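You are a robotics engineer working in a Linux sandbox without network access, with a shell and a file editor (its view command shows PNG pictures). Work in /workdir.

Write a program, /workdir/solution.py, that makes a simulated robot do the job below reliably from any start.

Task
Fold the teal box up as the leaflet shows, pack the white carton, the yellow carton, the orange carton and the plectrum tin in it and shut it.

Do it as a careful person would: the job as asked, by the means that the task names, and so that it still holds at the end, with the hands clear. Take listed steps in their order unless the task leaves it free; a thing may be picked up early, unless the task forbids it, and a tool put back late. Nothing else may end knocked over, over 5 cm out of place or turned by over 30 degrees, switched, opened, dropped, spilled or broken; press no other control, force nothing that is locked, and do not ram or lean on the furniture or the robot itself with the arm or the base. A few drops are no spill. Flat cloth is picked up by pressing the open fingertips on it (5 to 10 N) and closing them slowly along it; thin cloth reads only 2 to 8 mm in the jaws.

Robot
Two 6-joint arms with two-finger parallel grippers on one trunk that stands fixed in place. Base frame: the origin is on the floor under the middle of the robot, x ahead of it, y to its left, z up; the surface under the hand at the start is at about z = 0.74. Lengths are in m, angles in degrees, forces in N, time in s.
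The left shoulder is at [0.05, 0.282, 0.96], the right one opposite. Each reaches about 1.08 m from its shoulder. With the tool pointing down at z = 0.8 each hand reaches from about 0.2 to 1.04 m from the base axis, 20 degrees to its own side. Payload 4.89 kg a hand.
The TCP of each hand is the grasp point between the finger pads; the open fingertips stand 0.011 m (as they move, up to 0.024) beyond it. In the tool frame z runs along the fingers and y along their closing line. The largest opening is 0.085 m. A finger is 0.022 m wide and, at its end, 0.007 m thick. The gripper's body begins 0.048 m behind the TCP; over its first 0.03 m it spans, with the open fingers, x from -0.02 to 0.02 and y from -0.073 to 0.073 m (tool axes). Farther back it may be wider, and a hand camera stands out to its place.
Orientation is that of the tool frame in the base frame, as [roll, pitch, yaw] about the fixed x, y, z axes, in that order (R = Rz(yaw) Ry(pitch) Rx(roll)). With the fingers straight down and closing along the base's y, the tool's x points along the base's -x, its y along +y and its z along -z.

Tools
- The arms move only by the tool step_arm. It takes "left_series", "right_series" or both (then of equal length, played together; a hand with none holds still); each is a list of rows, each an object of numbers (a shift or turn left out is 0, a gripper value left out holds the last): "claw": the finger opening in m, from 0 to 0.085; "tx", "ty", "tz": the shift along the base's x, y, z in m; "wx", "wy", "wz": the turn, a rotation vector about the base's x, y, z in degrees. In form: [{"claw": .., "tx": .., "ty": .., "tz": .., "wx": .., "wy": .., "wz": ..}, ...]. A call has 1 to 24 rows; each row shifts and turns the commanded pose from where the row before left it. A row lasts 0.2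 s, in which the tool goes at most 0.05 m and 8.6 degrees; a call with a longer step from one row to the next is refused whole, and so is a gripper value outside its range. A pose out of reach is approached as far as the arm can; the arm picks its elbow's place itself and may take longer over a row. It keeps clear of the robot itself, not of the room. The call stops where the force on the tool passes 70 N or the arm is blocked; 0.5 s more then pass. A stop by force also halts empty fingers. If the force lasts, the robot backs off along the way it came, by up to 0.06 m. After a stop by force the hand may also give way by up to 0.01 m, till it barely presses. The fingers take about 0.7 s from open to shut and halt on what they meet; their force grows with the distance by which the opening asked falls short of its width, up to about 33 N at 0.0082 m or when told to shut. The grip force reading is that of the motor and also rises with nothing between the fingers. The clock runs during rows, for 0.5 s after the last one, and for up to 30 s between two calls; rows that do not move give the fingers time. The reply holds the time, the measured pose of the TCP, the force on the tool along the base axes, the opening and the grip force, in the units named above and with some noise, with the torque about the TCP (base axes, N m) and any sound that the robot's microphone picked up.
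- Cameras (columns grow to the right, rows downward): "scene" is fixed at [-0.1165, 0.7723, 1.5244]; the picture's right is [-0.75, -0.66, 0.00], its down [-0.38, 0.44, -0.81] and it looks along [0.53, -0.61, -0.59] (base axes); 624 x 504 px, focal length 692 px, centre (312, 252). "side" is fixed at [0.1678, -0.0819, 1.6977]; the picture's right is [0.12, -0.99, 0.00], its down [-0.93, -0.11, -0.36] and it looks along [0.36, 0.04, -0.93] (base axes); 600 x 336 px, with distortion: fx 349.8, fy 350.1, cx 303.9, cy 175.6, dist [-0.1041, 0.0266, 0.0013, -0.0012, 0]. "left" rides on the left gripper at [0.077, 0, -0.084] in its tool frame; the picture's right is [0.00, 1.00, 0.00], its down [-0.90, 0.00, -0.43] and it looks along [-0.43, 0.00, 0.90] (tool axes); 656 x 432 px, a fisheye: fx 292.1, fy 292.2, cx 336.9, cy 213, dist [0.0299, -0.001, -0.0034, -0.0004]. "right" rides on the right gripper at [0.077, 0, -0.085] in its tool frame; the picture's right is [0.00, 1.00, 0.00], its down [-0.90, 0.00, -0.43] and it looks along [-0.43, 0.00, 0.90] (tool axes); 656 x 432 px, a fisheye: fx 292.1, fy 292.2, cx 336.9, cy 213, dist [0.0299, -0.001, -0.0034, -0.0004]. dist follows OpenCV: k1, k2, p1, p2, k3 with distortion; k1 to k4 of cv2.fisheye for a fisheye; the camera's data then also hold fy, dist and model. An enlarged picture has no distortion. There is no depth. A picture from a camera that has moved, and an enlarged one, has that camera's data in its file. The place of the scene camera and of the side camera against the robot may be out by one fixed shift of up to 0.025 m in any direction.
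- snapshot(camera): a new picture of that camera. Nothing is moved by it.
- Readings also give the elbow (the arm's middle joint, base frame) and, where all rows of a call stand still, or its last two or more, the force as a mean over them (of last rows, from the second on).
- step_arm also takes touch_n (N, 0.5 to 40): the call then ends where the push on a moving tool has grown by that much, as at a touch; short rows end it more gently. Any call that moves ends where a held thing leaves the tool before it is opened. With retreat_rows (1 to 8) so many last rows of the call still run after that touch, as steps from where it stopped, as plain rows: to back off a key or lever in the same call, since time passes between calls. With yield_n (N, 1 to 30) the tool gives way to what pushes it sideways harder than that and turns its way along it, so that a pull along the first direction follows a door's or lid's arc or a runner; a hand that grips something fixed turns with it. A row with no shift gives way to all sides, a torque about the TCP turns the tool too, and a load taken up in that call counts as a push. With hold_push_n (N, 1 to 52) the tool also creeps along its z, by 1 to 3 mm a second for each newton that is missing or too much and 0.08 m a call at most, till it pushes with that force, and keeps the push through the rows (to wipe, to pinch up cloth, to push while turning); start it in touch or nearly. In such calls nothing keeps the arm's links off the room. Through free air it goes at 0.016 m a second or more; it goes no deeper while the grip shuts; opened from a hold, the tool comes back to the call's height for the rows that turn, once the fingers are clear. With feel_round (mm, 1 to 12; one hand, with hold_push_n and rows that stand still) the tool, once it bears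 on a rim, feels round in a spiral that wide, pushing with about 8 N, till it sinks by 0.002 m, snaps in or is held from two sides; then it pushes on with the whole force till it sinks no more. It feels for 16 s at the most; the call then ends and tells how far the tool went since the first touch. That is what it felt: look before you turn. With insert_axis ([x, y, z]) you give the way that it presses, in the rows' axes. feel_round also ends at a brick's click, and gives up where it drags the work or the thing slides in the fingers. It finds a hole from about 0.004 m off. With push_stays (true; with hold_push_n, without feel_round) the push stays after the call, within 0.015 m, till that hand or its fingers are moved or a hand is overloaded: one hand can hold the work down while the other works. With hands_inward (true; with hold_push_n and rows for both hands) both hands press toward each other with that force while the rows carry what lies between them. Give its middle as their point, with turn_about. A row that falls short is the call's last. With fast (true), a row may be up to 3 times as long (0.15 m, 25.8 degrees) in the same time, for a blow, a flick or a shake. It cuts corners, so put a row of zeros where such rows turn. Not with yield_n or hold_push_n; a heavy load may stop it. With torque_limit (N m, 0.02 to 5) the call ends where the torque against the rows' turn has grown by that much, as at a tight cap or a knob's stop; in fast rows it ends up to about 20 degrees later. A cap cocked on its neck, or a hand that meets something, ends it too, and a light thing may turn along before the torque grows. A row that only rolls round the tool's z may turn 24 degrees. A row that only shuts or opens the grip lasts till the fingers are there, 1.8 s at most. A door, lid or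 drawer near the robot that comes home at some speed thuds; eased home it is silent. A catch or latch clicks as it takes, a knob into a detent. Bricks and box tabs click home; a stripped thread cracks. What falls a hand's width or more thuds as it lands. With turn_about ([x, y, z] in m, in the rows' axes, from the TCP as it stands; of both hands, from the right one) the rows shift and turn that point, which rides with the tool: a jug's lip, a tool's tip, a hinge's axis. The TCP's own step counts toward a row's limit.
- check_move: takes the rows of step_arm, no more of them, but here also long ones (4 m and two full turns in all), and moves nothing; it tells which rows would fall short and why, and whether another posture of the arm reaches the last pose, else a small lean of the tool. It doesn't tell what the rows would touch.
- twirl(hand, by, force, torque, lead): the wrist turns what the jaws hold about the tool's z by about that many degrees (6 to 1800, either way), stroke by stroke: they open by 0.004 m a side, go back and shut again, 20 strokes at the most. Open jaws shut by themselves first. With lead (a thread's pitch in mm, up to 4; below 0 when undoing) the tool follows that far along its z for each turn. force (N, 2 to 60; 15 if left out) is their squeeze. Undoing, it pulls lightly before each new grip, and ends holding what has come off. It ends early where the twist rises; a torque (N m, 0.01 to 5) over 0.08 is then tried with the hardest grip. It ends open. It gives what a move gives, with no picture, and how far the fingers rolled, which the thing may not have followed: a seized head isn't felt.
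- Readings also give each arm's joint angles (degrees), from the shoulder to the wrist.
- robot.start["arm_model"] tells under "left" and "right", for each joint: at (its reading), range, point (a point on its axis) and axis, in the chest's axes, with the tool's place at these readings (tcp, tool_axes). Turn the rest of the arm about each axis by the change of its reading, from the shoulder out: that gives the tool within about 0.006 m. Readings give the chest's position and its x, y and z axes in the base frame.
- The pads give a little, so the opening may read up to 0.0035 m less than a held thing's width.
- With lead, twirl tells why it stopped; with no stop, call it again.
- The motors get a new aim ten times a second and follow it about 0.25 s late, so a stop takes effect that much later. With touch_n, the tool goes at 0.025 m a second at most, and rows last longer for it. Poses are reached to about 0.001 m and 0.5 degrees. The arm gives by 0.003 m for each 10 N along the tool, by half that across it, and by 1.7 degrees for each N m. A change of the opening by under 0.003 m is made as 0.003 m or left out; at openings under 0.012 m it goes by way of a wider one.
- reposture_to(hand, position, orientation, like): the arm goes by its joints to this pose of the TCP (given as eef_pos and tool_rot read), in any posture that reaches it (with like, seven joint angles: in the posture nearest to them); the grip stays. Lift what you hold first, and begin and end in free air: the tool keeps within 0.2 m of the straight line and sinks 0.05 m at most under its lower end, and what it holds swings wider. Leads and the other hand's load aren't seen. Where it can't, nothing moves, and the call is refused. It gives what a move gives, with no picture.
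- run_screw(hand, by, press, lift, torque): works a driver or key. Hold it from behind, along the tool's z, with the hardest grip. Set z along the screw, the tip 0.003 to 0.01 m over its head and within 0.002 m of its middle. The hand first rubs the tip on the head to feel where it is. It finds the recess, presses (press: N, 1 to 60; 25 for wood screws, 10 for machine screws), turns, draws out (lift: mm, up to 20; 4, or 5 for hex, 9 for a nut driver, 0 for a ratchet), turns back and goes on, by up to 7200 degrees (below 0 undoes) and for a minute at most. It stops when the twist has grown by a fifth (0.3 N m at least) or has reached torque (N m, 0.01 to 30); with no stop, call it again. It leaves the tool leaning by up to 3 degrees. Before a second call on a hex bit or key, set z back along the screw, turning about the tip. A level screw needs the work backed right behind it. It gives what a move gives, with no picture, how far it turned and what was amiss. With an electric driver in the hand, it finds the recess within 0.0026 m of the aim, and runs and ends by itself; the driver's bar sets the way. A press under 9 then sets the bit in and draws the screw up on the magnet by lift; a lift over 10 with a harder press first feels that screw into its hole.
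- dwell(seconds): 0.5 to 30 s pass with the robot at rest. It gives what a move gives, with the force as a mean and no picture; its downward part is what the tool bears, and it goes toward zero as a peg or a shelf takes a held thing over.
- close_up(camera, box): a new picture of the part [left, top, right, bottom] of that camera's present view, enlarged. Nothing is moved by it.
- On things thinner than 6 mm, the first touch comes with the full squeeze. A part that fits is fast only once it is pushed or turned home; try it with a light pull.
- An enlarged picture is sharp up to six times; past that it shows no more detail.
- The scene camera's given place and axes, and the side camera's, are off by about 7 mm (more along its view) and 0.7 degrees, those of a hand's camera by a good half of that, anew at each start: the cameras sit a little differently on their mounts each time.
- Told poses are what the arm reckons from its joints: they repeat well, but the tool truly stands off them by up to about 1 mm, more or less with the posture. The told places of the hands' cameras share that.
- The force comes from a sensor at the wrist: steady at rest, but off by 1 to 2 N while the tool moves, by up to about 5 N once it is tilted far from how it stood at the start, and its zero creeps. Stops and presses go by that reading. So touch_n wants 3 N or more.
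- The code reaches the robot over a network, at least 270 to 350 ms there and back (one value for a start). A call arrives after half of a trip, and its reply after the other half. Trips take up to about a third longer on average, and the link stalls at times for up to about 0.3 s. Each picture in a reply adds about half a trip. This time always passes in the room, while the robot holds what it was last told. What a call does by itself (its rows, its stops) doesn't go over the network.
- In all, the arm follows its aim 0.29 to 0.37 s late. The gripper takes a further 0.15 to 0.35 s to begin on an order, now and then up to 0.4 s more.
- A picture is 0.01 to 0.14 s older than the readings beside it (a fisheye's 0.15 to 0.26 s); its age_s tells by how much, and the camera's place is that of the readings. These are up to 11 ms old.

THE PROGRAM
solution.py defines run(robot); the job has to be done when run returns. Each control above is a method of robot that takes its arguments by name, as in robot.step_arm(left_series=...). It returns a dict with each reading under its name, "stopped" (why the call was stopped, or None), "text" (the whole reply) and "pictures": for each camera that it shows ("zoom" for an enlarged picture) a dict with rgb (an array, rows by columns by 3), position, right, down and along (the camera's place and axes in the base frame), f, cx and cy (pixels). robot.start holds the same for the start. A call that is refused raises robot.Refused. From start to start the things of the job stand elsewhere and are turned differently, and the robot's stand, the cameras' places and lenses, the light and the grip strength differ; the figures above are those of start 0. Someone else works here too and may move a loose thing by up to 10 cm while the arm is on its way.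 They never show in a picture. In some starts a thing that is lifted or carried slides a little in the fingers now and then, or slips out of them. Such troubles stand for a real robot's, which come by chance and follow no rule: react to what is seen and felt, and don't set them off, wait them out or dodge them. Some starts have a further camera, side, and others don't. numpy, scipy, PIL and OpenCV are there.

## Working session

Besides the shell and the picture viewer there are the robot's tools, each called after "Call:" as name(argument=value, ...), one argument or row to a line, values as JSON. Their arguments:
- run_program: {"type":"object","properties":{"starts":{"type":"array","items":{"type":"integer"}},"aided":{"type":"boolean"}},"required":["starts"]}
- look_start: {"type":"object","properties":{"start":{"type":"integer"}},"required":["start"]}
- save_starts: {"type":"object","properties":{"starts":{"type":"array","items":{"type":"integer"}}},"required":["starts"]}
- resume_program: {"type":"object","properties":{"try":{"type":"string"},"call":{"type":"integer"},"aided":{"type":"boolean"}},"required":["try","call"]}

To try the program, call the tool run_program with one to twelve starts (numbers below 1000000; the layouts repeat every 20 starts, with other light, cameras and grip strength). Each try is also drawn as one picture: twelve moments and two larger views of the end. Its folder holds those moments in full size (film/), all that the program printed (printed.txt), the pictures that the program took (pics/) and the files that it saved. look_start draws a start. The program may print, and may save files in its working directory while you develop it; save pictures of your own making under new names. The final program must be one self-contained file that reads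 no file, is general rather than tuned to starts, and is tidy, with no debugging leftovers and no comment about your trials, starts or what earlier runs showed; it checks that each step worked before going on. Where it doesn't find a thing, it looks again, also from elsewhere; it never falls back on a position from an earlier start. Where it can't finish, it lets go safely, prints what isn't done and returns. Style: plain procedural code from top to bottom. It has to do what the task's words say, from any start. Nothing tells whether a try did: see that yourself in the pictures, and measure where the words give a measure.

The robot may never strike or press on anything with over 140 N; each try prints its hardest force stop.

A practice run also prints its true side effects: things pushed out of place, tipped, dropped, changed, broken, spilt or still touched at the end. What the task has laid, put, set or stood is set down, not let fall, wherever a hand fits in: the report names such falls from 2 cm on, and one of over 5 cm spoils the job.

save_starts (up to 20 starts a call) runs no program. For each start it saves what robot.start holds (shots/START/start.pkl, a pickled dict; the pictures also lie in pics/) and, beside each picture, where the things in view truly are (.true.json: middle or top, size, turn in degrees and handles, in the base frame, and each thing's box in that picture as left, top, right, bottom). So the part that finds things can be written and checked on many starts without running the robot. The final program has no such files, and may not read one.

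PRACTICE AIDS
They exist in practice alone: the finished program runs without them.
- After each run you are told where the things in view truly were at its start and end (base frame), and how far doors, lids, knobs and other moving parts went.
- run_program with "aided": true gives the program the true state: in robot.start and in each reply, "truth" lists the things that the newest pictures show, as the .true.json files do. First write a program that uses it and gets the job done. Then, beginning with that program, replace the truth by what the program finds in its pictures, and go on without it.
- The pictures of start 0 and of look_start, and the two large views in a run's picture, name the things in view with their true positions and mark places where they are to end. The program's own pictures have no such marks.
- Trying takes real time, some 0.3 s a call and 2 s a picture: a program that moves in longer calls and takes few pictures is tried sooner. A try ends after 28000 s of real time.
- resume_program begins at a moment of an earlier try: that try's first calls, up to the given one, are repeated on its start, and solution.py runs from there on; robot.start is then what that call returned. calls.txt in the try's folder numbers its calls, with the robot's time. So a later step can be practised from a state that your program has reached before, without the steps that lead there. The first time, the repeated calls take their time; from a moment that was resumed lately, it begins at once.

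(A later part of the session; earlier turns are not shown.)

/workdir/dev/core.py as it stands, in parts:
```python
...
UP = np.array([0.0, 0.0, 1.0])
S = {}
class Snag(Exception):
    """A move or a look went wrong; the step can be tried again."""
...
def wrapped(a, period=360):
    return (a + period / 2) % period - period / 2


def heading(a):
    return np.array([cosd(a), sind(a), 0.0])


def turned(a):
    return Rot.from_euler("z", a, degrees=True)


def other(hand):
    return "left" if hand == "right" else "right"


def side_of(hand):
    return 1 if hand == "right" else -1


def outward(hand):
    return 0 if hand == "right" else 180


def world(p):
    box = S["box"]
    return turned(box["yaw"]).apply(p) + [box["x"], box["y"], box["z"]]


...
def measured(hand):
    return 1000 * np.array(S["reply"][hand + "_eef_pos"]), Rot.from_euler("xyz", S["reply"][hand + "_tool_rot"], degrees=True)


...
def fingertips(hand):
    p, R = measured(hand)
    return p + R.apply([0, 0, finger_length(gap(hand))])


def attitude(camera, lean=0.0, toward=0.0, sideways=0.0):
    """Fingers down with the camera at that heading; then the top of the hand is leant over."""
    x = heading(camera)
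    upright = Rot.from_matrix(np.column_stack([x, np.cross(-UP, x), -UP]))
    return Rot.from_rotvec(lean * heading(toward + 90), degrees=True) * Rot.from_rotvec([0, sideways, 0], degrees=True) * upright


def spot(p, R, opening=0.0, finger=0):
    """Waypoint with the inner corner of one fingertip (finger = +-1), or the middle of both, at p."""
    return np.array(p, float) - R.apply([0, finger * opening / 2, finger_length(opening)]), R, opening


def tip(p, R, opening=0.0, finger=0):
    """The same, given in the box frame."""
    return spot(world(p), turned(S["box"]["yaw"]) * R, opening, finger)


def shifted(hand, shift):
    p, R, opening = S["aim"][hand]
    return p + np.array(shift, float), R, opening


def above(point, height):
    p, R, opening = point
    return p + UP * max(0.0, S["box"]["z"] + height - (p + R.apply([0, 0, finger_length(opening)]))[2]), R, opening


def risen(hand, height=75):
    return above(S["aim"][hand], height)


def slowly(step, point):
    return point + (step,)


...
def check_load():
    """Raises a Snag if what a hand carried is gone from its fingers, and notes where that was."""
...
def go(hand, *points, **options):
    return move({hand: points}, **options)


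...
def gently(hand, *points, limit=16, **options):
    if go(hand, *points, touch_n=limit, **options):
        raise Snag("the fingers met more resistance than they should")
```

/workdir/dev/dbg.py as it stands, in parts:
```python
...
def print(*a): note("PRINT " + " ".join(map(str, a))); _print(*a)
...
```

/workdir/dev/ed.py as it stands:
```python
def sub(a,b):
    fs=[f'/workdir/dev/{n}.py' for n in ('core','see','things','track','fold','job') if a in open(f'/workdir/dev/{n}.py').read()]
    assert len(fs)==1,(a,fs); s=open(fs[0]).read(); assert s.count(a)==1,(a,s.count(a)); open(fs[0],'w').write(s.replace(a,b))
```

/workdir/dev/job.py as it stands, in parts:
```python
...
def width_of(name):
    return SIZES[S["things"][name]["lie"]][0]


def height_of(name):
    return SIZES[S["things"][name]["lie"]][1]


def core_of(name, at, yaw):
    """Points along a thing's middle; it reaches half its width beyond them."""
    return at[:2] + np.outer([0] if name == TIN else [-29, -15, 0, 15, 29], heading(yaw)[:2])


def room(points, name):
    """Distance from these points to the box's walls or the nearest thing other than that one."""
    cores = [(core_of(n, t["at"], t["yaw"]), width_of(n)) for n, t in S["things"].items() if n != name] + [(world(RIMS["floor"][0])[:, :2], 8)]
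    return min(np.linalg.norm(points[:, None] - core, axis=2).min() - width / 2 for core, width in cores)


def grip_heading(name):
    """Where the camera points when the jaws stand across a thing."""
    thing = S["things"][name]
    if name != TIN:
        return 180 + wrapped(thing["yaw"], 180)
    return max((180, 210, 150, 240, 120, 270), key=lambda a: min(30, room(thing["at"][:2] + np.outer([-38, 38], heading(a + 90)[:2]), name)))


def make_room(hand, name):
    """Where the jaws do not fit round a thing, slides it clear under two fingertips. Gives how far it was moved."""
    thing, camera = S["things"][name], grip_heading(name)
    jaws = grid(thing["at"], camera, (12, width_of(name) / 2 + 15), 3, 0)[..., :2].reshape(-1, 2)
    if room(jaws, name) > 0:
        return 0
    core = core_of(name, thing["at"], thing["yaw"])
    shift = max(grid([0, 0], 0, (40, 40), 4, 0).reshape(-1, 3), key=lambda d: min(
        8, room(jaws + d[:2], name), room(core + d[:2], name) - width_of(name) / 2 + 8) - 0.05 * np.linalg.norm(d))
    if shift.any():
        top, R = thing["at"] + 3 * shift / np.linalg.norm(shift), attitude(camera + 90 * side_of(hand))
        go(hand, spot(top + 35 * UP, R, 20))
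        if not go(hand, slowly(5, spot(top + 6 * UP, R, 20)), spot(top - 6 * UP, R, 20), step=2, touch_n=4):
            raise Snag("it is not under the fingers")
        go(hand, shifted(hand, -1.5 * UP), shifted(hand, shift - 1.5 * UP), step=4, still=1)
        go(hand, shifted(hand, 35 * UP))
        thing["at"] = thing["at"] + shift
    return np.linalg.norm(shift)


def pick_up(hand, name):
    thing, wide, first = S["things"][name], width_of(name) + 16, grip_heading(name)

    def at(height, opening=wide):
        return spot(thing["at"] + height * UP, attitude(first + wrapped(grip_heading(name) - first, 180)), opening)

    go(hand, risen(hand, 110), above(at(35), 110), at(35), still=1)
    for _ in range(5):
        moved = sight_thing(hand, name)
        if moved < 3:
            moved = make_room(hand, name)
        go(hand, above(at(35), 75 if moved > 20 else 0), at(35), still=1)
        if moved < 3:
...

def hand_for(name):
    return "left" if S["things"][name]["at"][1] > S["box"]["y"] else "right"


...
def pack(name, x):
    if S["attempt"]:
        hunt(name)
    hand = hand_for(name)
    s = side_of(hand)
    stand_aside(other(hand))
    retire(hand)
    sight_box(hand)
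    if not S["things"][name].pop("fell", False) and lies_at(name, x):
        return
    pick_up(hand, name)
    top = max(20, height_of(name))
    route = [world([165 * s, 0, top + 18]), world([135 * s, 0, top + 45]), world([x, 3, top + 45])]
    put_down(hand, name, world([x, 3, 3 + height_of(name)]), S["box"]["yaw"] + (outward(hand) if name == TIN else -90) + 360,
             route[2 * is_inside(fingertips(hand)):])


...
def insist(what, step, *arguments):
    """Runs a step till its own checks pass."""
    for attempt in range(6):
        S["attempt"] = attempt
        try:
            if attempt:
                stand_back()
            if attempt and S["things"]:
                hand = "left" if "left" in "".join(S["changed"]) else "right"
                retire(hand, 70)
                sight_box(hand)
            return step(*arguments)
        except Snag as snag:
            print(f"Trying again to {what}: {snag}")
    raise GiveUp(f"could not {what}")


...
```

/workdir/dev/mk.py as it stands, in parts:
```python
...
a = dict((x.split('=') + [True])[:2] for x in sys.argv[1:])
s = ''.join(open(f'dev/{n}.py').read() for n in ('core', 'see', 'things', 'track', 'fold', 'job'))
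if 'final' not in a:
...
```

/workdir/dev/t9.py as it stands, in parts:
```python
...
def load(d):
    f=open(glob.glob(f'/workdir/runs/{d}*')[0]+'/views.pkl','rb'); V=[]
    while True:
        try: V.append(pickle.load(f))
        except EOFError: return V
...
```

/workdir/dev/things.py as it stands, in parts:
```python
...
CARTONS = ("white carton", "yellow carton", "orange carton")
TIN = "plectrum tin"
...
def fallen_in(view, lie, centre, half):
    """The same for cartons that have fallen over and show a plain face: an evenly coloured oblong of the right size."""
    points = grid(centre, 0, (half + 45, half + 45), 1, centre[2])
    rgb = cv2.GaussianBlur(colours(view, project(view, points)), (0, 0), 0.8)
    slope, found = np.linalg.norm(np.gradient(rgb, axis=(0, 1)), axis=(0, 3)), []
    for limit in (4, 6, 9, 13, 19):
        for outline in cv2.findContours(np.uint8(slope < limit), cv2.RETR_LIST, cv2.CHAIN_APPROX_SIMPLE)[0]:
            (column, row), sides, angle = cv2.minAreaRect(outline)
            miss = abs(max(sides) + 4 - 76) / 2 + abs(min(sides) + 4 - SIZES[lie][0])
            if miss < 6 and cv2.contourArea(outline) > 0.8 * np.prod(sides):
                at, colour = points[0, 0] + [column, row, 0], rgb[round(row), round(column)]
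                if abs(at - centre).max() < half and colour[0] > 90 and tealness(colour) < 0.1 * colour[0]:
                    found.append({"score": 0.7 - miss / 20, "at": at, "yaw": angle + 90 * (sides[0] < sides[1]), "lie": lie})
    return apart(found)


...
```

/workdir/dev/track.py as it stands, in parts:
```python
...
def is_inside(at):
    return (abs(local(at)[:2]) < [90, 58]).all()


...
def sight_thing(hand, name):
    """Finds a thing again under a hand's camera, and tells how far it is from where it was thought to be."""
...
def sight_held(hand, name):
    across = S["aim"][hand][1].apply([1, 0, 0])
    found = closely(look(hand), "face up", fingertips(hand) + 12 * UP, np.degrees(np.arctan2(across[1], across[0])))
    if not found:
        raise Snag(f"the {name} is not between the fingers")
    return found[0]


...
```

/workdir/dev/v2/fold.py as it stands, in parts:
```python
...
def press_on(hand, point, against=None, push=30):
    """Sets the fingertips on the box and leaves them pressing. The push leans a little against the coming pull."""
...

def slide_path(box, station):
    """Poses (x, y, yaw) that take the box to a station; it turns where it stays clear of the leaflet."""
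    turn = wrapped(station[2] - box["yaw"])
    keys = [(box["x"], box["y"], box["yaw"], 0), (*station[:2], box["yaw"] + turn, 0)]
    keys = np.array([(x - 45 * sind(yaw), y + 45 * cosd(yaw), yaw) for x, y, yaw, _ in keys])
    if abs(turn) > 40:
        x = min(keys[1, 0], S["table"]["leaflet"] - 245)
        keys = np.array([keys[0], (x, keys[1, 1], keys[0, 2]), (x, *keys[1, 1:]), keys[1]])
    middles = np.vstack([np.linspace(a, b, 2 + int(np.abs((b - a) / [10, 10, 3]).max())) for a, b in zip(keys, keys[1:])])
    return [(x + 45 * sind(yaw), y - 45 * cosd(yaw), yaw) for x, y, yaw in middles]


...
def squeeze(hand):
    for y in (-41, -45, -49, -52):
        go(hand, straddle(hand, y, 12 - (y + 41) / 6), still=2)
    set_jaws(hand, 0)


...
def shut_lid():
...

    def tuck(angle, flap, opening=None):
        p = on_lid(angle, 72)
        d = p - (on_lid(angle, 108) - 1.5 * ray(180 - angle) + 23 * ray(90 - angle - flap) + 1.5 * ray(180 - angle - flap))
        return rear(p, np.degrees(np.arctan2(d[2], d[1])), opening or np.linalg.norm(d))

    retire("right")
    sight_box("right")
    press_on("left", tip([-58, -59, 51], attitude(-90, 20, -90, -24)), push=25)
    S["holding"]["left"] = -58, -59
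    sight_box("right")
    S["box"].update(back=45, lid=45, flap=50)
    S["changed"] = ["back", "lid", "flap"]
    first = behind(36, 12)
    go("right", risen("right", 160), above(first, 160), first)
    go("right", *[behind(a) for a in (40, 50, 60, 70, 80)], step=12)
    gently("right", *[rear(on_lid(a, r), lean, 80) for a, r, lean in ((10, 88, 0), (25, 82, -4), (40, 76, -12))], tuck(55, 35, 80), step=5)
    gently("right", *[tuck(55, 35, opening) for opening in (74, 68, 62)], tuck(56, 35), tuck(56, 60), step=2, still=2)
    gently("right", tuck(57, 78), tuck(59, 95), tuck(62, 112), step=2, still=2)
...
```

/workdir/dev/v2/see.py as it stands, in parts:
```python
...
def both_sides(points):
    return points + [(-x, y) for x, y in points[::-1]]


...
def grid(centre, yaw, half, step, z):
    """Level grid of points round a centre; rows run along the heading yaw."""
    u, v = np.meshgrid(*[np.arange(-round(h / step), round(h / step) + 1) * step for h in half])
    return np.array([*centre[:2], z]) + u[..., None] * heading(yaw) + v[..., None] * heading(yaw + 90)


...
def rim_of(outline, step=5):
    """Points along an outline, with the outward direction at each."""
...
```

```bash
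cd /workdir && python3 - <<'E'
import sys,re; sys.path.insert(0,'/workdir/dev'); from ed import sub
f=[n for n in ('core','see','things','track','fold','job') if 'def make_room' in open(f'dev/{n}.py').read()][0]
s=open(f'dev/{f}.py').read(); a=s.index('def room('); b=s.index('def hand_for(')
sub(s[a:b],'''def room(points, name):
    """Distance from these points to the box's walls or the nearest thing other than that one."""
    walls = world(rim_of(both_sides([(91.5, -55), (91.5, 58)]))[0])[:, :2]
    cores = [(walls, 8)] + [(core_of(n, t["at"], t["yaw"]), width_of(n)) for n, t in S["things"].items() if n != name]
    return min(np.linalg.norm(points[:, None] - core, axis=2).min() - width / 2 for core, width in cores)


def grip_of(hand, name, across):
    """Place, camera heading and span of the grip with room for the fingers; a carton is taken by its ends only in a squeeze."""
    at, yaw, sideways = S["things"][name]["at"], S["things"][name]["yaw"], 180 + 90 * side_of(hand)
    if name == TIN:
        enough, grips = 15, [(at, 180 + a * side_of(hand), 48) for a in (0, 30, -30, 60, -60, 90)]
    else:
        enough, grips = 2, [(at, across + wrapped(yaw - across, 180), width_of(name))]
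        grips += [(at + shift, sideways + wrapped(yaw + 90 - sideways, 180), 76) for shift in grid([0, 0], yaw, (2, 6), 2, 0).reshape(-1, 3)]

    def merit(grip):
        jaws = grid(grip[0], grip[1], (12, min(85, grip[2] + 16) / 2 + 7), 2, 0).reshape(-1, 3)
        return min(enough, room(jaws[:, :2], name)) - 0.2 * np.linalg.norm(grip[0] - at)

    return max(grips, key=merit)


def pick_up(hand, name):
    def at(height, spare=16):
        return spot(place + height * UP, attitude(camera), min(85, span + spare))

    across = 180 + wrapped(S["things"][name]["yaw"], 180)
    place, camera, span = grip_of(hand, name, across)
    go(hand, risen(hand, 110), above(at(35), 110), at(35), still=1)
    for _ in range(4):
        moved = sight_thing(hand, name)
        place, camera, span = grip_of(hand, name, across)
        go(hand, above(at(35), 75 if moved > 20 else 0), at(35), still=1)
        if moved < 3:
            break
    else:
        raise Snag("it does not lie still")
    gently(hand, at(-12), step=5, limit=5)
    go(hand, at(-12, -3), still=2)
    S["load"] = hand, name
    check_load()
    go(hand, at(42 if is_inside(place) else 18, -3), step=12)


def put_down(hand, name, at, yaw, route):
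    """Carries what a hand holds along a route of fingertip places and sets it down with its top at at."""
    opening = S["aim"][hand][2]
    R = attitude(yaw + 90 * side_of(hand) * (opening > 40))
    go(hand, *[spot(p, R, opening) for p in route], step=25, still=1)
    check_load()
    in_view = S["things"][name]["lie"] == "face up" and opening < 40
    held = sight_held(hand, name) if in_view else {"at": fingertips(hand) + 12 * UP, "yaw": yaw}
    twist = turned(wrapped(yaw - held["yaw"], 180))
    p = at + twist.apply(fingertips(hand) - held["at"])
    go(hand, spot([*p[:2], route[-1][2]], twist * R, opening))
    go(hand, slowly(5, spot(p + 8 * UP, twist * R, opening)), spot(p - 6 * UP, twist * R, opening), step=2, touch_n=4)
    if fingertips(hand)[2] > p[2] + 8:
        raise Snag("it met something on the way down")
    let_go()
    S["things"][name].update(at=at, yaw=yaw)
    go(hand, spot(at + 55 * UP, R, opening + 11), step=15, still=1)
    if sight_thing(hand, name) > 10:
        raise Snag("it does not lie where it was put")


def let_go():
    hand, S["load"] = S["load"][0], None
    go(hand, S["aim"][hand][:2] + (S["aim"][hand][2] + 11,), still=2)
    go(hand, shifted(hand, 25 * UP), step=12)


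''')
sub('''    route = [world([165 * s, 0, top + 18]), world([135 * s, 0, top + 45]), world([x, 3, top + 45])]
    put_down(hand, name, world([x, 3, 3 + height_of(name)]), S["box"]["yaw"] + (outward(hand) if name == TIN else -90) + 360,
             route[2 * is_inside(fingertips(hand)):])
''','''    route = [world([165 * s, 3, top + 18]), world([135 * s, 3, top + 45]), world([x, 3, top + 45])]
    put_down(hand, name, world([x, 3, 3 + height_of(name)]), S["box"]["yaw"] - 90, route[2 * is_inside(fingertips(hand)):])
''')
E
cat > dev/e5.py <<'E'


DROP = dict(zip(CARTONS + (TIN,), (100, 84, 84, 100)))
_put_down = put_down
def put_down(hand, name, at, yaw, route):
    if name not in DROP or S["station"]:
        return _put_down(hand, name, at, yaw, route)
    x, s, opening = DROP[name], side_of(hand), S["aim"][hand][2]
    R = attitude(yaw + 90 * s * (opening > 40))
    go(hand, *[spot(p, R, opening) for p in route[:2] + [world([x * s, 3, 65])]], step=25, still=1)
    S["load"] = None; del DROP[name]
    go(hand, S["aim"][hand][:2] + (opening + 30,), still=3)
    S["things"][name].update(at=fingertips(hand), fell=True)
    raise Snag("TEST DROP")
E
python3 dev/mk.py exp=e5 from=059_start57:14
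```

```text
059_start57 call 228 t 571.1 ['228 571.5 s snapshot']
```

Call:
resume_program(
  try="059_start57",
  call=228,
  aided=true,
)

```text
start 57: the program ran to its end; ended at 952 s after 176 calls; force stops 0; side effects: yellow carton was let fall 4 cm into its place; orange carton was let fall 4 cm into its place; picture: runs/068_start57/film.png
truly, at the start (base frame, m): teal box middle [0.613, 0.027, 0.741], turned -89.0 degrees; white carton middle [0.523, 0.243, 0.75], turned -71.0 degrees; teal box inside top [0.615, 0.027, 0.743], turned -89.0 degrees; yellow carton middle [0.631, 0.312, 0.75], turned -29.0 degrees; orange carton middle [0.619, -0.213, 0.75], turned 102.0 degrees; plectrum tin middle [0.591, -0.309, 0.748], turned 19.0 degrees; teal box left side middle [0.612, 0.141, 0.741], turned to 0.0 degrees (shut 90.0, open 0.0); teal box left back ear middle [0.693, 0.142, 0.741], turned to 0.0 degrees (shut 90.0, open 0.0); teal box left front ear middle [0.527, 0.14, 0.741], turned to -0.0 degrees (shut 90.0, open 0.0); teal box left lid wing middle [0.773, 0.132, 0.741], turned to 0.0 degrees (shut 90.0, open 0.0); teal box back wall middle [0.695, 0.028, 0.741], turned to -0.0 degrees (shut 90.0, open 0.0); teal box right side middle [0.615, -0.087, 0.741], turned to 0.0 degrees (shut 90.0, open 0.0); teal box right front ear middle [0.531, -0.088, 0.741], turned to -0.0 degrees (shut 90.0, open 0.0); teal box front wall middle [0.532, 0.026, 0.741], turned to -0.0 degrees (shut 90.0, open 0.0); teal box lid middle [0.772, 0.029, 0.741], turned to -0.0 degrees (shut 90.0, open 0.0); teal box right back ear middle [0.696, -0.086, 0.741], turned to 0.0 degrees (shut 90.0, open 0.0)
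truly, at the end (base frame, m): teal box middle [0.494, 0.014, 0.741], turned -91.0 degrees; white carton middle [0.498, 0.02, 0.759], turned -1.0 degrees; teal box inside top [0.496, 0.014, 0.743], turned -91.0 degrees; yellow carton middle [0.496, 0.064, 0.753], turned -2.0 degrees; orange carton middle [0.494, -0.062, 0.759], turned 179.0 degrees; plectrum tin middle [0.591, -0.309, 0.748], turned 19.0 degrees; teal box right side middle [0.492, -0.077, 0.764], turned to 90.8 degrees (shut 90.0, open 0.0); teal box left side middle [0.496, 0.105, 0.764], turned to 90.8 degrees (shut 90.0, open 0.0); teal box right lid wing middle [0.618, -0.075, 0.82], turned to 90.2 degrees (shut 90.0, open 0.0); teal box left lid wing middle [0.622, 0.098, 0.82], turned to 91.1 degrees (shut 90.0, open 0.0); teal box right back ear middle [0.55, -0.053, 0.764], turned to 86.8 degrees (shut 90.0, open 0.0); teal box left back ear middle [0.553, 0.079, 0.764], turned to 86.8 degrees (shut 90.0, open 0.0); teal box wall top middle [0.438, 0.015, 0.787], turned to 87.1 degrees (shut 90.0, open 0.0); teal box inner wall middle [0.442, 0.015, 0.765], turned to 91.9 degrees (shut 90.0, open 0.0); teal box front wall middle [0.435, 0.015, 0.764], turned to 89.3 degrees (shut 90.0, open 0.0); teal box lid middle [0.629, 0.012, 0.806], turned to 0.5 degrees (shut 90.0, open 0.0)
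truly, parts that move: teal box left side turns from 90 (shut) to 0 (open) degrees: 0 at the start, 0 to 90.9 on the way, 90.8 at the end; teal box left back ear turns from 90 (shut) to 0 (open) degrees: 0 at the start, 0 to 87 on the way, 86.8 at the end; teal box left front ear turns from 90 (shut) to 0 (open) degrees: -0 at the start, -0 to 89.6 on the way, 89.6 at the end; teal box left lid wing turns from 90 (shut) to 0 (open) degrees: 0 at the start, 0 to 91.1 on the way, 91.1 at the end; teal box back wall turns from 90 (shut) to 0 (open) degrees: -0 at the start, -0 to 40.9 on the way, 40.3 at the end; teal box right side turns from 90 (shut) to 0 (open) degrees: 0 at the start, 0 to 90.8 on the way, 90.8 at the end; teal box right front ear turns from 90 (shut) to 0 (open) degrees: -0 at the start, -0 to -0 on the way, -0 at the end; teal box front wall turns from 90 (shut) to 0 (open) degrees: -0 at the start, -0 to 89.5 on the way, 89.3 at the end
Trying again to pack the white carton: it slipped out of the fingers
Trying again to pack the white carton: TEST DROP
Trying again to pack the yellow carton: TEST DROP
Trying again to pack the yellow carton: the fingers met more resistance than they should
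Trying again to pack the orange carton: TEST DROP
Trying again to pack the orange carton: the fingers met more resistance than they should
Trying again to pack the orange carton: the fingers met more resistance than they should
Trying again to pack the orange carton: the fingers met more resistance than they should
Trying again to pack the orange carton: the fingers met more resistance than they should
Trying again to pack the orange carton: the fingers met more resistance than they should
The job is not done: could not pack the orange carton. That step and all after it are left.
```

```bash
cd /workdir && grep -E "STOP|THING|PRINT" runs/068_start57/log.txt | sed 's/STOP.*//' | cut -c1-135 | sed -n 5,26p
```

```text
#251 THING sight_thing white carton local [-179.1   91.6   20. ] yaw 111 moved 97.4 err [ 1.9 -1.2  0.3] 1 tilt 0
#253 THING sight_thing white carton local [-179.2   90.5   20. ] yaw 111 moved 1.1 err [ 0.8 -1.1  0.3] 1 tilt 0
PRINT Trying again to pack the white carton: TEST DROP
#271 THING sight_thing white carton local [-113.4    3.7   32. ] yaw 2 moved 1.9 err [0.8 0.2 0.3] -0 tilt 90
#278 t=681.1 put_down<put_down l [-6.5  3.  23.8] err [0. 0. 0.] F [-0.2 -0.6  0.4] o 80.8 g 30 
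#282 THING sight_thing white carton local [-6.  3. 35.] yaw 180 moved 0.4 err [ 0.7 -0.2  0.3] 1 tilt 90
#287 THING sight_thing yellow carton local [-299.8  133.3   20. ] yaw 152 moved 3.5 err [ 0.3 -0.3  0.3] 0 tilt 0
#289 THING sight_thing yellow carton local [-300.   132.8   20. ] yaw 152 moved 0.5 err [-0.2 -0.1  0.3] 0 tilt 0
PRINT Trying again to pack the yellow carton: TEST DROP
#307 THING sight_thing yellow carton local [-49.3   2.3  23. ] yaw 178 moved 1.6 err [ 1.  -1.   0.3] 0 tilt 180
#309 t=743.3 pick_up<pack l [-49.6   2.7  41. ] err [0. 0. 0.] F [ 0.3 -0.1  0.9] o 85.3 
PRINT Trying again to pack the yellow carton: the fingers met more resistance than they should
#325 THING sight_thing orange carton local [224.2 130.7  20. ] yaw 102 moved 0.0 err [-0.2 -0.3  0.3] 0 tilt 0
PRINT Trying again to pack the orange carton: TEST DROP
#343 THING sight_thing orange carton local [75.4  2.7 35. ] yaw 179 moved 1.0 err [1.  0.8 0.3] -0 tilt 90
#345 t=827.0 pick_up<pack r [73.4  1.6 42.5] err [0. 0. 0.] F [0.6 0.7 0.8] o 85.3 
PRINT Trying again to pack the orange carton: the fingers met more resistance than they should
#357 THING sight_thing orange carton local [75.4  2.2 35. ] yaw 179 moved 1.1 err [0.6 0.9 0.3] -0 tilt 90
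#359 t=856.6 pick_up<pack r [72.6  3.1 40.6] err [0. 0. 0.] F [-0.3  0.9  1.5] o 85.3 
PRINT Trying again to pack the orange carton: the fingers met more resistance than they should
#371 THING sight_thing orange carton local [75.8  2.9 35. ] yaw 178 moved 1.6 err [1.1 0.7 0.3] -1 tilt 90
#373 t=886.0 pick_up<pack r [74.1  0.2 42.8] err [0. 0. 0.] F [-0.9  0.8  1.4] o 85.3 
```

```bash
cd /workdir && python3 - <<'E'
import json,glob
seen={}
for f in sorted(glob.glob('shots/*/pics/*.true.json')+glob.glob('shots/*/*.true.json')):
    d=json.load(open(f)); d=d if isinstance(d,list) else d.get('things',d)
    for t in d:
        if 'carton' in t['name'] or 'tin' in t['name'] or 'inside' in t['name']: seen.setdefault(t['name'],set()).add(tuple(t.get('size',())))
print(seen)
E
grep -E "^#27[2-9] " runs/068_start57/log.txt | cut -c1-130
```

```text
{'white carton': {(0.082, 0.032, 0.02)}, 'teal box inside': {(0.156, 0.081)}, 'yellow carton': {(0.082, 0.032, 0.02)}, 'orange carton': {(0.082, 0.032, 0.02)}, 'plectrum tin': {(0.048, 0.048, 0.016)}}
#272 t=665.4 pick_up<pack l [-113.4    3.9   66.7] err [ 0.1  0.3 -0.4] F [-0.3 -0.6  0.2] o 85.3 
#273 t=668.4 pick_up<pack l [-114.1    3.8   19.4] err [-0.6  0.2 -0.7] F [-0.4 -0.7  0.3] o 85.3 
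#274 t=670.6 pick_up<pack l [-113.9    4.    22.2] err [-0.4  0.4 -0.4] F [ 0.1 -0.4 -0.2] o 80.4 g 30 
#275 t=672.2 pick_up<pack l [-114.1    3.8   51.9] err [-0.6  0.2 -0.7] F [-0.7 -0.7 -1.5] o 80.4 g 30 
#276 t=675.6 put_down<put_down l [-6.5  3.3 79.1] err [-0.4  0.4 -0.5] F [-0.5 -0.3 -1. ] o 80.4 g 30 
#277 t=676.8 put_down<put_down l [-6.6  3.3 79.2] err [-0.5  0.4 -0.4] F [-0.8 -0.2 -1.1] o 80.4 g 29 
#278 t=681.1 put_down<put_down l [-6.5  3.  23.8] err [0. 0. 0.] F [-0.2 -0.6  0.4] o 80.8 g 30 STOP stopped in row 17 (left hand)
#279 t=682.9 let_go<put_down l [-6.5  2.9 25.1] err [ 0.  -0.1  0. ] F [-0.2 -0.7  0.4] o 84.0 
```

```bash
cd /workdir && python3 - <<'E'
import sys,re; sys.path.insert(0,'/workdir/dev'); from ed import sub
f=[n for n in ('core','see','things','track','fold','job') if 'def grip_of' in open(f'dev/{n}.py').read()][0]
s=open(f'dev/{f}.py').read(); a=s.index('def grip_of('); b=s.index('def hand_for(')
sub(s[a:b],'''def grip_heading(name):
    """Where the camera points when the jaws stand across a thing."""
    thing = S["things"][name]
    if name != TIN:
        return 180 + wrapped(thing["yaw"], 180)
    return max((180, 210, 150, 240, 120, 270), key=lambda a: min(30, room(thing["at"][:2] + np.outer([-38, 38], heading(a + 90)[:2]), name)))


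def make_room(hand, name):
    """Where the jaws do not fit round a thing, draws it clear under two fingertips. A carton on its side may tip flat."""
    thing, camera = S["things"][name], grip_heading(name)
    jaws, across = grid(thing["at"], camera, (11, width_of(name) / 2 + 15), 1, 0).reshape(-1, 3), heading(camera + 90)
    if room(jaws[:, :2], name) > 0:
        return
    shift = max(range(-36, 37, 3), key=lambda k: min(6, room((jaws + k * across)[:, :2], name)) - 0.05 * abs(k))
    if thing["lie"] == "on its side":
        shift = 38 * np.sign(shift)
    if shift == 0:
        return
    top, R = thing["at"] + 3 * np.sign(shift) * across, attitude(camera + 90 * side_of(hand))
    go(hand, spot(top + 35 * UP, R, 20))
    if is_inside(top):
        hold_front_wall(other(hand))
    if go(hand, slowly(5, spot(top + 6 * UP, R, 20)), spot(top - 6 * UP, R, 20), step=2, touch_n=4):
        go(hand, shifted(hand, shift * across), step=2, hold_push_n=5)
        S["aim"][hand] = measured(hand) + (20,)
        thing["at"] = thing["at"] + shift * across
    raise Snag("there was no room for the fingers beside it")


def pick_up(hand, name):
    thing, wide, first = S["things"][name], width_of(name) + 16, grip_heading(name)

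    def at(height, opening=wide):
        return spot(thing["at"] + height * UP, attitude(first + wrapped(grip_heading(name) - first, 180)), opening)

    go(hand, risen(hand, 110), above(at(35), 110), at(35), still=1)
    for _ in range(4):
        moved = sight_thing(hand, name)
        go(hand, above(at(35), 75 if moved > 20 else 0), at(35), still=1)
        if moved < 3:
            break
    else:
        raise Snag("it does not lie still")
    make_room(hand, name)
    gently(hand, at(-12), step=5, limit=5)
    go(hand, at(-12, width_of(name) - 3), still=2)
    S["load"] = hand, name
    check_load()
    go(hand, at(42 if is_inside(thing["at"]) else 18, width_of(name) - 3), step=12)


def put_down(hand, name, at, camera, route):
    """Carries what a hand holds along a route of fingertip places and sets it down with its top at at."""
    R, opening = attitude(camera), S["aim"][hand][2]
    go(hand, *[spot(p, R, opening) for p in route], step=25, still=1)
    check_load()
    held = sight_held(hand, name) if S["things"][name]["lie"] == "face up" else {"at": fingertips(hand) + 12 * UP, "yaw": camera}
    twist = turned(wrapped(camera - held["yaw"], 180))
    p = at + twist.apply(fingertips(hand) - held["at"])
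    go(hand, spot([*p[:2], route[-1][2]], twist * R, opening))
    go(hand, slowly(5, spot(p + 8 * UP, twist * R, opening)), spot(p - 6 * UP, twist * R, opening), step=2, touch_n=4)
    if fingertips(hand)[2] > p[2] + 8:
        raise Snag("it met something on the way down")
    let_go()
    S["things"][name].update(at=at, yaw=camera)
    go(hand, spot(at + 55 * UP, R, width_of(name) + 8), step=15, still=1)
    if sight_thing(hand, name) > 10:
        raise Snag("it does not lie where it was put")


def let_go():
    hand, name = S["load"]
    S["load"] = None
    go(hand, S["aim"][hand][:2] + (width_of(name) + 8,), still=2)
    go(hand, shifted(hand, 25 * UP), step=12)


''')
sub('''    put_down(hand, name, world([x, 3, 3 + height_of(name)]), S["box"]["yaw"] - 90, route[2 * is_inside(fingertips(hand)):])
''','''    camera = S["box"]["yaw"] + (outward(hand) if name == TIN else -90)
    put_down(hand, name, world([x, 3, 3 + height_of(name)]), camera, route[2 * is_inside(fingertips(hand)):])
''')
sub('''    press_on("left", tip([-58, -59, 51], attitude(-90, 20, -90, -24)), push=25)
    S["holding"]["left"] = -58, -59
''','''    hold_front_wall("left")
''')
sub('''def slide_path(box, station):
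''','''def hold_front_wall(hand):
    s = side_of(hand)
    press_on(hand, tip([58 * s, -59, 51], attitude(-90, 20, -90, 24 * s)), push=25)
    S["holding"][hand] = 58 * s, -59


def slide_path(box, station):
''')
sub('abs(max(sides) + 4 - 76) / 2','abs(max(sides) + 4 - 82) / 2')
sub('    for attempt in range(6):','    for attempt in range(8):')
E
sed -i 's/R = attitude(yaw + 90 \* s \* (opening > 40))/R = attitude(yaw)/' dev/e5.py; python3 dev/mk.py exp=e5 from=059_start57:14
```

```text
059_start57 call 228 t 571.1 ['228 571.5 s snapshot']
```

Call:
resume_program(
  try="059_start57",
  call=228,
  aided=true,
)

```text
start 57: the program ran to its end; ended at 972 s after 171 calls; force stops 0; side effects: yellow carton was let fall 4 cm into its place; picture: runs/069_start57/film.png
truly, at the start (base frame, m): teal box middle [0.613, 0.027, 0.741], turned -89.0 degrees; white carton middle [0.523, 0.243, 0.75], turned -71.0 degrees; teal box inside top [0.615, 0.027, 0.743], turned -89.0 degrees; yellow carton middle [0.631, 0.312, 0.75], turned -29.0 degrees; orange carton middle [0.619, -0.213, 0.75], turned 102.0 degrees; plectrum tin middle [0.591, -0.309, 0.748], turned 19.0 degrees; teal box left side middle [0.612, 0.141, 0.741], turned to 0.0 degrees (shut 90.0, open 0.0); teal box left back ear middle [0.693, 0.142, 0.741], turned to 0.0 degrees (shut 90.0, open 0.0); teal box left front ear middle [0.527, 0.14, 0.741], turned to -0.0 degrees (shut 90.0, open 0.0); teal box left lid wing middle [0.773, 0.132, 0.741], turned to 0.0 degrees (shut 90.0, open 0.0); teal box back wall middle [0.695, 0.028, 0.741], turned to -0.0 degrees (shut 90.0, open 0.0); teal box right side middle [0.615, -0.087, 0.741], turned to 0.0 degrees (shut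 90.0, open 0.0); teal box right front ear middle [0.531, -0.088, 0.741], turned to -0.0 degrees (shut 90.0, open 0.0); teal box front wall middle [0.532, 0.026, 0.741], turned to -0.0 degrees (shut 90.0, open 0.0); teal box lid middle [0.772, 0.029, 0.741], turned to -0.0 degrees (shut 90.0, open 0.0); teal box right back ear middle [0.696, -0.086, 0.741], turned to 0.0 degrees (shut 90.0, open 0.0)
truly, at the end (base frame, m): teal box middle [0.498, 0.018, 0.741], turned -89.0 degrees; white carton middle [0.498, 0.019, 0.759], turned 0.0 degrees; teal box inside top [0.5, 0.018, 0.743], turned -89.0 degrees; yellow carton middle [0.501, 0.063, 0.753], turned 2.0 degrees; orange carton middle [0.619, -0.213, 0.75], turned 102.0 degrees; plectrum tin middle [0.591, -0.309, 0.748], turned 19.0 degrees; teal box left side middle [0.497, 0.109, 0.764], turned to 90.9 degrees (shut 90.0, open 0.0); teal box right side middle [0.5, -0.074, 0.764], turned to 90.8 degrees (shut 90.0, open 0.0); teal box left lid wing middle [0.625, 0.107, 0.818], turned to 87.9 degrees (shut 90.0, open 0.0); teal box right lid wing middle [0.627, -0.067, 0.818], turned to 90.1 degrees (shut 90.0, open 0.0); teal box left back ear middle [0.554, 0.084, 0.764], turned to 86.8 degrees (shut 90.0, open 0.0); teal box right back ear middle [0.557, -0.047, 0.764], turned to 86.8 degrees (shut 90.0, open 0.0); teal box wall top middle [0.442, 0.017, 0.787], turned to 80.5 degrees (shut 90.0, open 0.0); teal box inner wall middle [0.446, 0.017, 0.765], turned to 98.4 degrees (shut 90.0, open 0.0); teal box front wall middle [0.439, 0.017, 0.764], turned to 89.4 degrees (shut 90.0, open 0.0); teal box lid middle [0.634, 0.02, 0.804], turned to 0.4 degrees (shut 90.0, open 0.0)
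truly, parts that move: teal box left side turns from 90 (shut) to 0 (open) degrees: 0 at the start, 0 to 90.9 on the way, 90.9 at the end; teal box left back ear turns from 90 (shut) to 0 (open) degrees: 0 at the start, 0 to 87 on the way, 86.8 at the end; teal box left front ear turns from 90 (shut) to 0 (open) degrees: -0 at the start, -0 to -0 on the way, -0 at the end; teal box left lid wing turns from 90 (shut) to 0 (open) degrees: 0 at the start, 0 to 91.1 on the way, 87.9 at the end; teal box back wall turns from 90 (shut) to 0 (open) degrees: -0 at the start, -0 to 40.9 on the way, 38.9 at the end; teal box right side turns from 90 (shut) to 0 (open) degrees: 0 at the start, 0 to 90.8 on the way, 90.8 at the end; teal box right front ear turns from 90 (shut) to 0 (open) degrees: -0 at the start, -0 to -0 on the way, -0 at the end; teal box front wall turns from 90 (shut) to 0 (open) degrees: -0 at the start, -0 to 89.5 on the way, 89.4 at the end
Trying again to pack the white carton: TEST DROP
Trying again to pack the white carton: there was no room for the fingers beside it
Trying again to pack the yellow carton: TEST DROP
Trying again to pack the yellow carton: there was no room for the fingers beside it
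Trying again to pack the yellow carton: there was no room for the fingers beside it
Trying again to pack the yellow carton: the fingers met more resistance than they should
Trying again to pack the yellow carton: the fingers met more resistance than they should
Trying again to pack the yellow carton: the fingers met more resistance than they should
Trying again to pack the yellow carton: the fingers met more resistance than they should
Trying again to pack the yellow carton: the fingers met more resistance than they should
The job is not done: could not pack the yellow carton. That step and all after it are left.
```

```bash
cd /workdir && grep -E "STOP|THING|PRINT|make_room" runs/069_start57/log.txt | sed 's/STOP.*/STOP/; s/ t=[0-9.]*//' | cut -c1-125 | sed -n 3,36p
```

```text
#251 THING sight_thing white carton local [-111.     4.4   32. ] yaw 2 moved 0.7 err [-0.5 -0.3  0.3] -0 tilt 90
#253 make_room<pick_up l [-112.6    5.2   66.9] err [ 1.4  1.  -0.2] F [ 0.3 -0.6  0. ] o 20.4 
#254 make_room<pick_up l [-113.     4.6   26.1] err [1.  0.3 0. ] F [-0.2 -0.5  0.1] o 20.4 
PRINT Trying again to pack the white carton: there was no room for the fingers beside it
#266 THING sight_thing white carton local [-122.3   86.1   32. ] yaw 2 moved 0.3 err [-0.5 -0.4  0.3] -0 tilt 90
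#273 put_down<put_down l [-5.3  2.3 23. ] err [0. 0. 0.] F [-0.3  0.2  0. ] o 20.0 g 12 STOP
#277 THING sight_thing white carton local [-5.  1. 35.] yaw 180 moved 2.6 err [-1.1 -0.6  0.3] 0 tilt 90
#282 THING sight_thing yellow carton local [-292.2  137.6   20. ] yaw 152 moved 3.5 err [ 0.3 -0.3  0.3] 0 tilt 0
#284 THING sight_thing yellow carton local [-292.2  137.6   20. ] yaw 152 moved 0.0 err [ 0.3 -0.3  0.3] 0 tilt 0
PRINT Trying again to pack the yellow carton: TEST DROP
#302 THING sight_thing yellow carton local [-75.4   1.8  35. ] yaw 2 moved 0.6 err [-0.7 -0.4  0.3] 1 tilt 90
#304 make_room<pick_up l [-73.9   1.8  71.1] err [-1.5 -0.   1.1] F [-0.2 -0.1 -0.2] o 20.0 
#307 make_room<pick_up l [-73.6   0.5  34.6] err [0. 0. 0.] F [-0.1  0.1  0.4] o 20.0 | hold [-1.5  2.6 23.8] STOP
#308 make_room<pick_up l [-35.    2.2  37.8] err [0.6 1.1 3.2] F [-0.2 -0.5  3.3] o 20.0 | hold [ 0.6 -0.1 24.9] 
PRINT Trying again to pack the yellow carton: there was no room for the fingers beside it
#320 THING sight_thing yellow carton local [-36.3   3.   23. ] yaw 1 moved 0.5 err [-0.8 -0.8  0.3] 0 tilt 180
#322 make_room<pick_up l [-38.1   2.5  56.7] err [ 1.1 -0.4 -1.3] F [-0.3 -0.3 -0.2] o 20.0 
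#325 make_room<pick_up l [-38.6   1.7  22.7] err [0. 0. 0.] F [-0.3  0.   0.5] o 20.0 | hold [ 1.7  1.5 24.7] STOP
#326 make_room<pick_up l [-49.5   2.6  22.7] err [ 1.   0.9 -0.1] F [ 3.5 -0.2  5.5] o 20.4 | hold [ 1.5  1.4 24.4] 
PRINT Trying again to pack the yellow carton: there was no room for the fingers beside it
#338 THING sight_thing yellow carton local [-45.1   3.5  23. ] yaw 2 moved 0.6 err [-0.  -0.8  0.3] -0 tilt 180
#340 pick_up<pack l [-45.3   3.6  28.7] err [0. 0. 0.] F [-0.6 -0.5  1.6] o 48.0 STOP
PRINT Trying again to pack the yellow carton: the fingers met more resistance than they should
#352 THING sight_thing yellow carton local [-45.7   3.5  23. ] yaw 1 moved 0.6 err [-0.1 -0.4  0.3] -1 tilt 180
#354 pick_up<pack l [-44.9   3.3  28.8] err [0. 0. 0.] F [-0.5 -0.2  1.1] o 48.0 STOP
PRINT Trying again to pack the yellow carton: the fingers met more resistance than they should
#366 THING sight_thing yellow carton local [-45.4   3.5  23. ] yaw 2 moved 0.3 err [-0.1 -0.6  0.3] 0 tilt 180
#368 pick_up<pack l [-46.1   2.7  28.5] err [0. 0. 0.] F [-1.6 -0.3  0.6] o 48.0 STOP
PRINT Trying again to pack the yellow carton: the fingers met more resistance than they should
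#380 THING sight_thing yellow carton local [-45.3   3.8  23. ] yaw 1 moved 0.6 err [ 0.2 -0.9  0.3] -1 tilt 180
#382 pick_up<pack l [-45.    3.9  28.6] err [0. 0. 0.] F [-0.6 -0.5  0.7] o 48.0 STOP
PRINT Trying again to pack the yellow carton: the fingers met more resistance than they should
#394 THING sight_thing yellow carton local [-45.8   3.5  23. ] yaw 2 moved 0.3 err [-0.  -0.4  0.3] 0 tilt 180
#396 pick_up<pack l [-45.7   3.5  28.6] err [0. 0. 0.] F [-0.8 -0.3  0.8] o 48.0 STOP
```

```bash
cd /workdir; cp dev/v2/final_v2.py solution.py; wc -l solution.py dev/*.py dev/v2/*.py; ls
```

```text
  1219 solution.py
   204 dev/core.py
   102 dev/dbg.py
   134 dev/dry.py
    25 dev/e1.py
    38 dev/e2.py
    22 dev/e3.py
    22 dev/e4.py
    14 dev/e5.py
     3 dev/ed.py
   345 dev/fold.py
   302 dev/job.py
    14 dev/lay.py
    80 dev/lib0.py
    24 dev/mk.py
    15 dev/mont.py
   226 dev/see.py
    13 dev/sm.py
    17 dev/t1.py
    35 dev/t2.py
    17 dev/t3.py
    19 dev/t4.py
    17 dev/t5.py
    17 dev/t6.py
    40 dev/t7.py
    24 dev/t8.py
    19 dev/t9.py
   107 dev/things.py
   106 dev/track.py
    29 dev/util.py
    36 dev/vw.py
   203 dev/v2/core.py
   101 dev/v2/dbg.py
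  1219 dev/v2/final_v2.py
   340 dev/v2/fold.py
   274 dev/v2/job.py
   226 dev/v2/see.py
    88 dev/v2/things.py
    88 dev/v2/track.py
  5824 total
dev
pics
runs
shots
solution.py
start0
```

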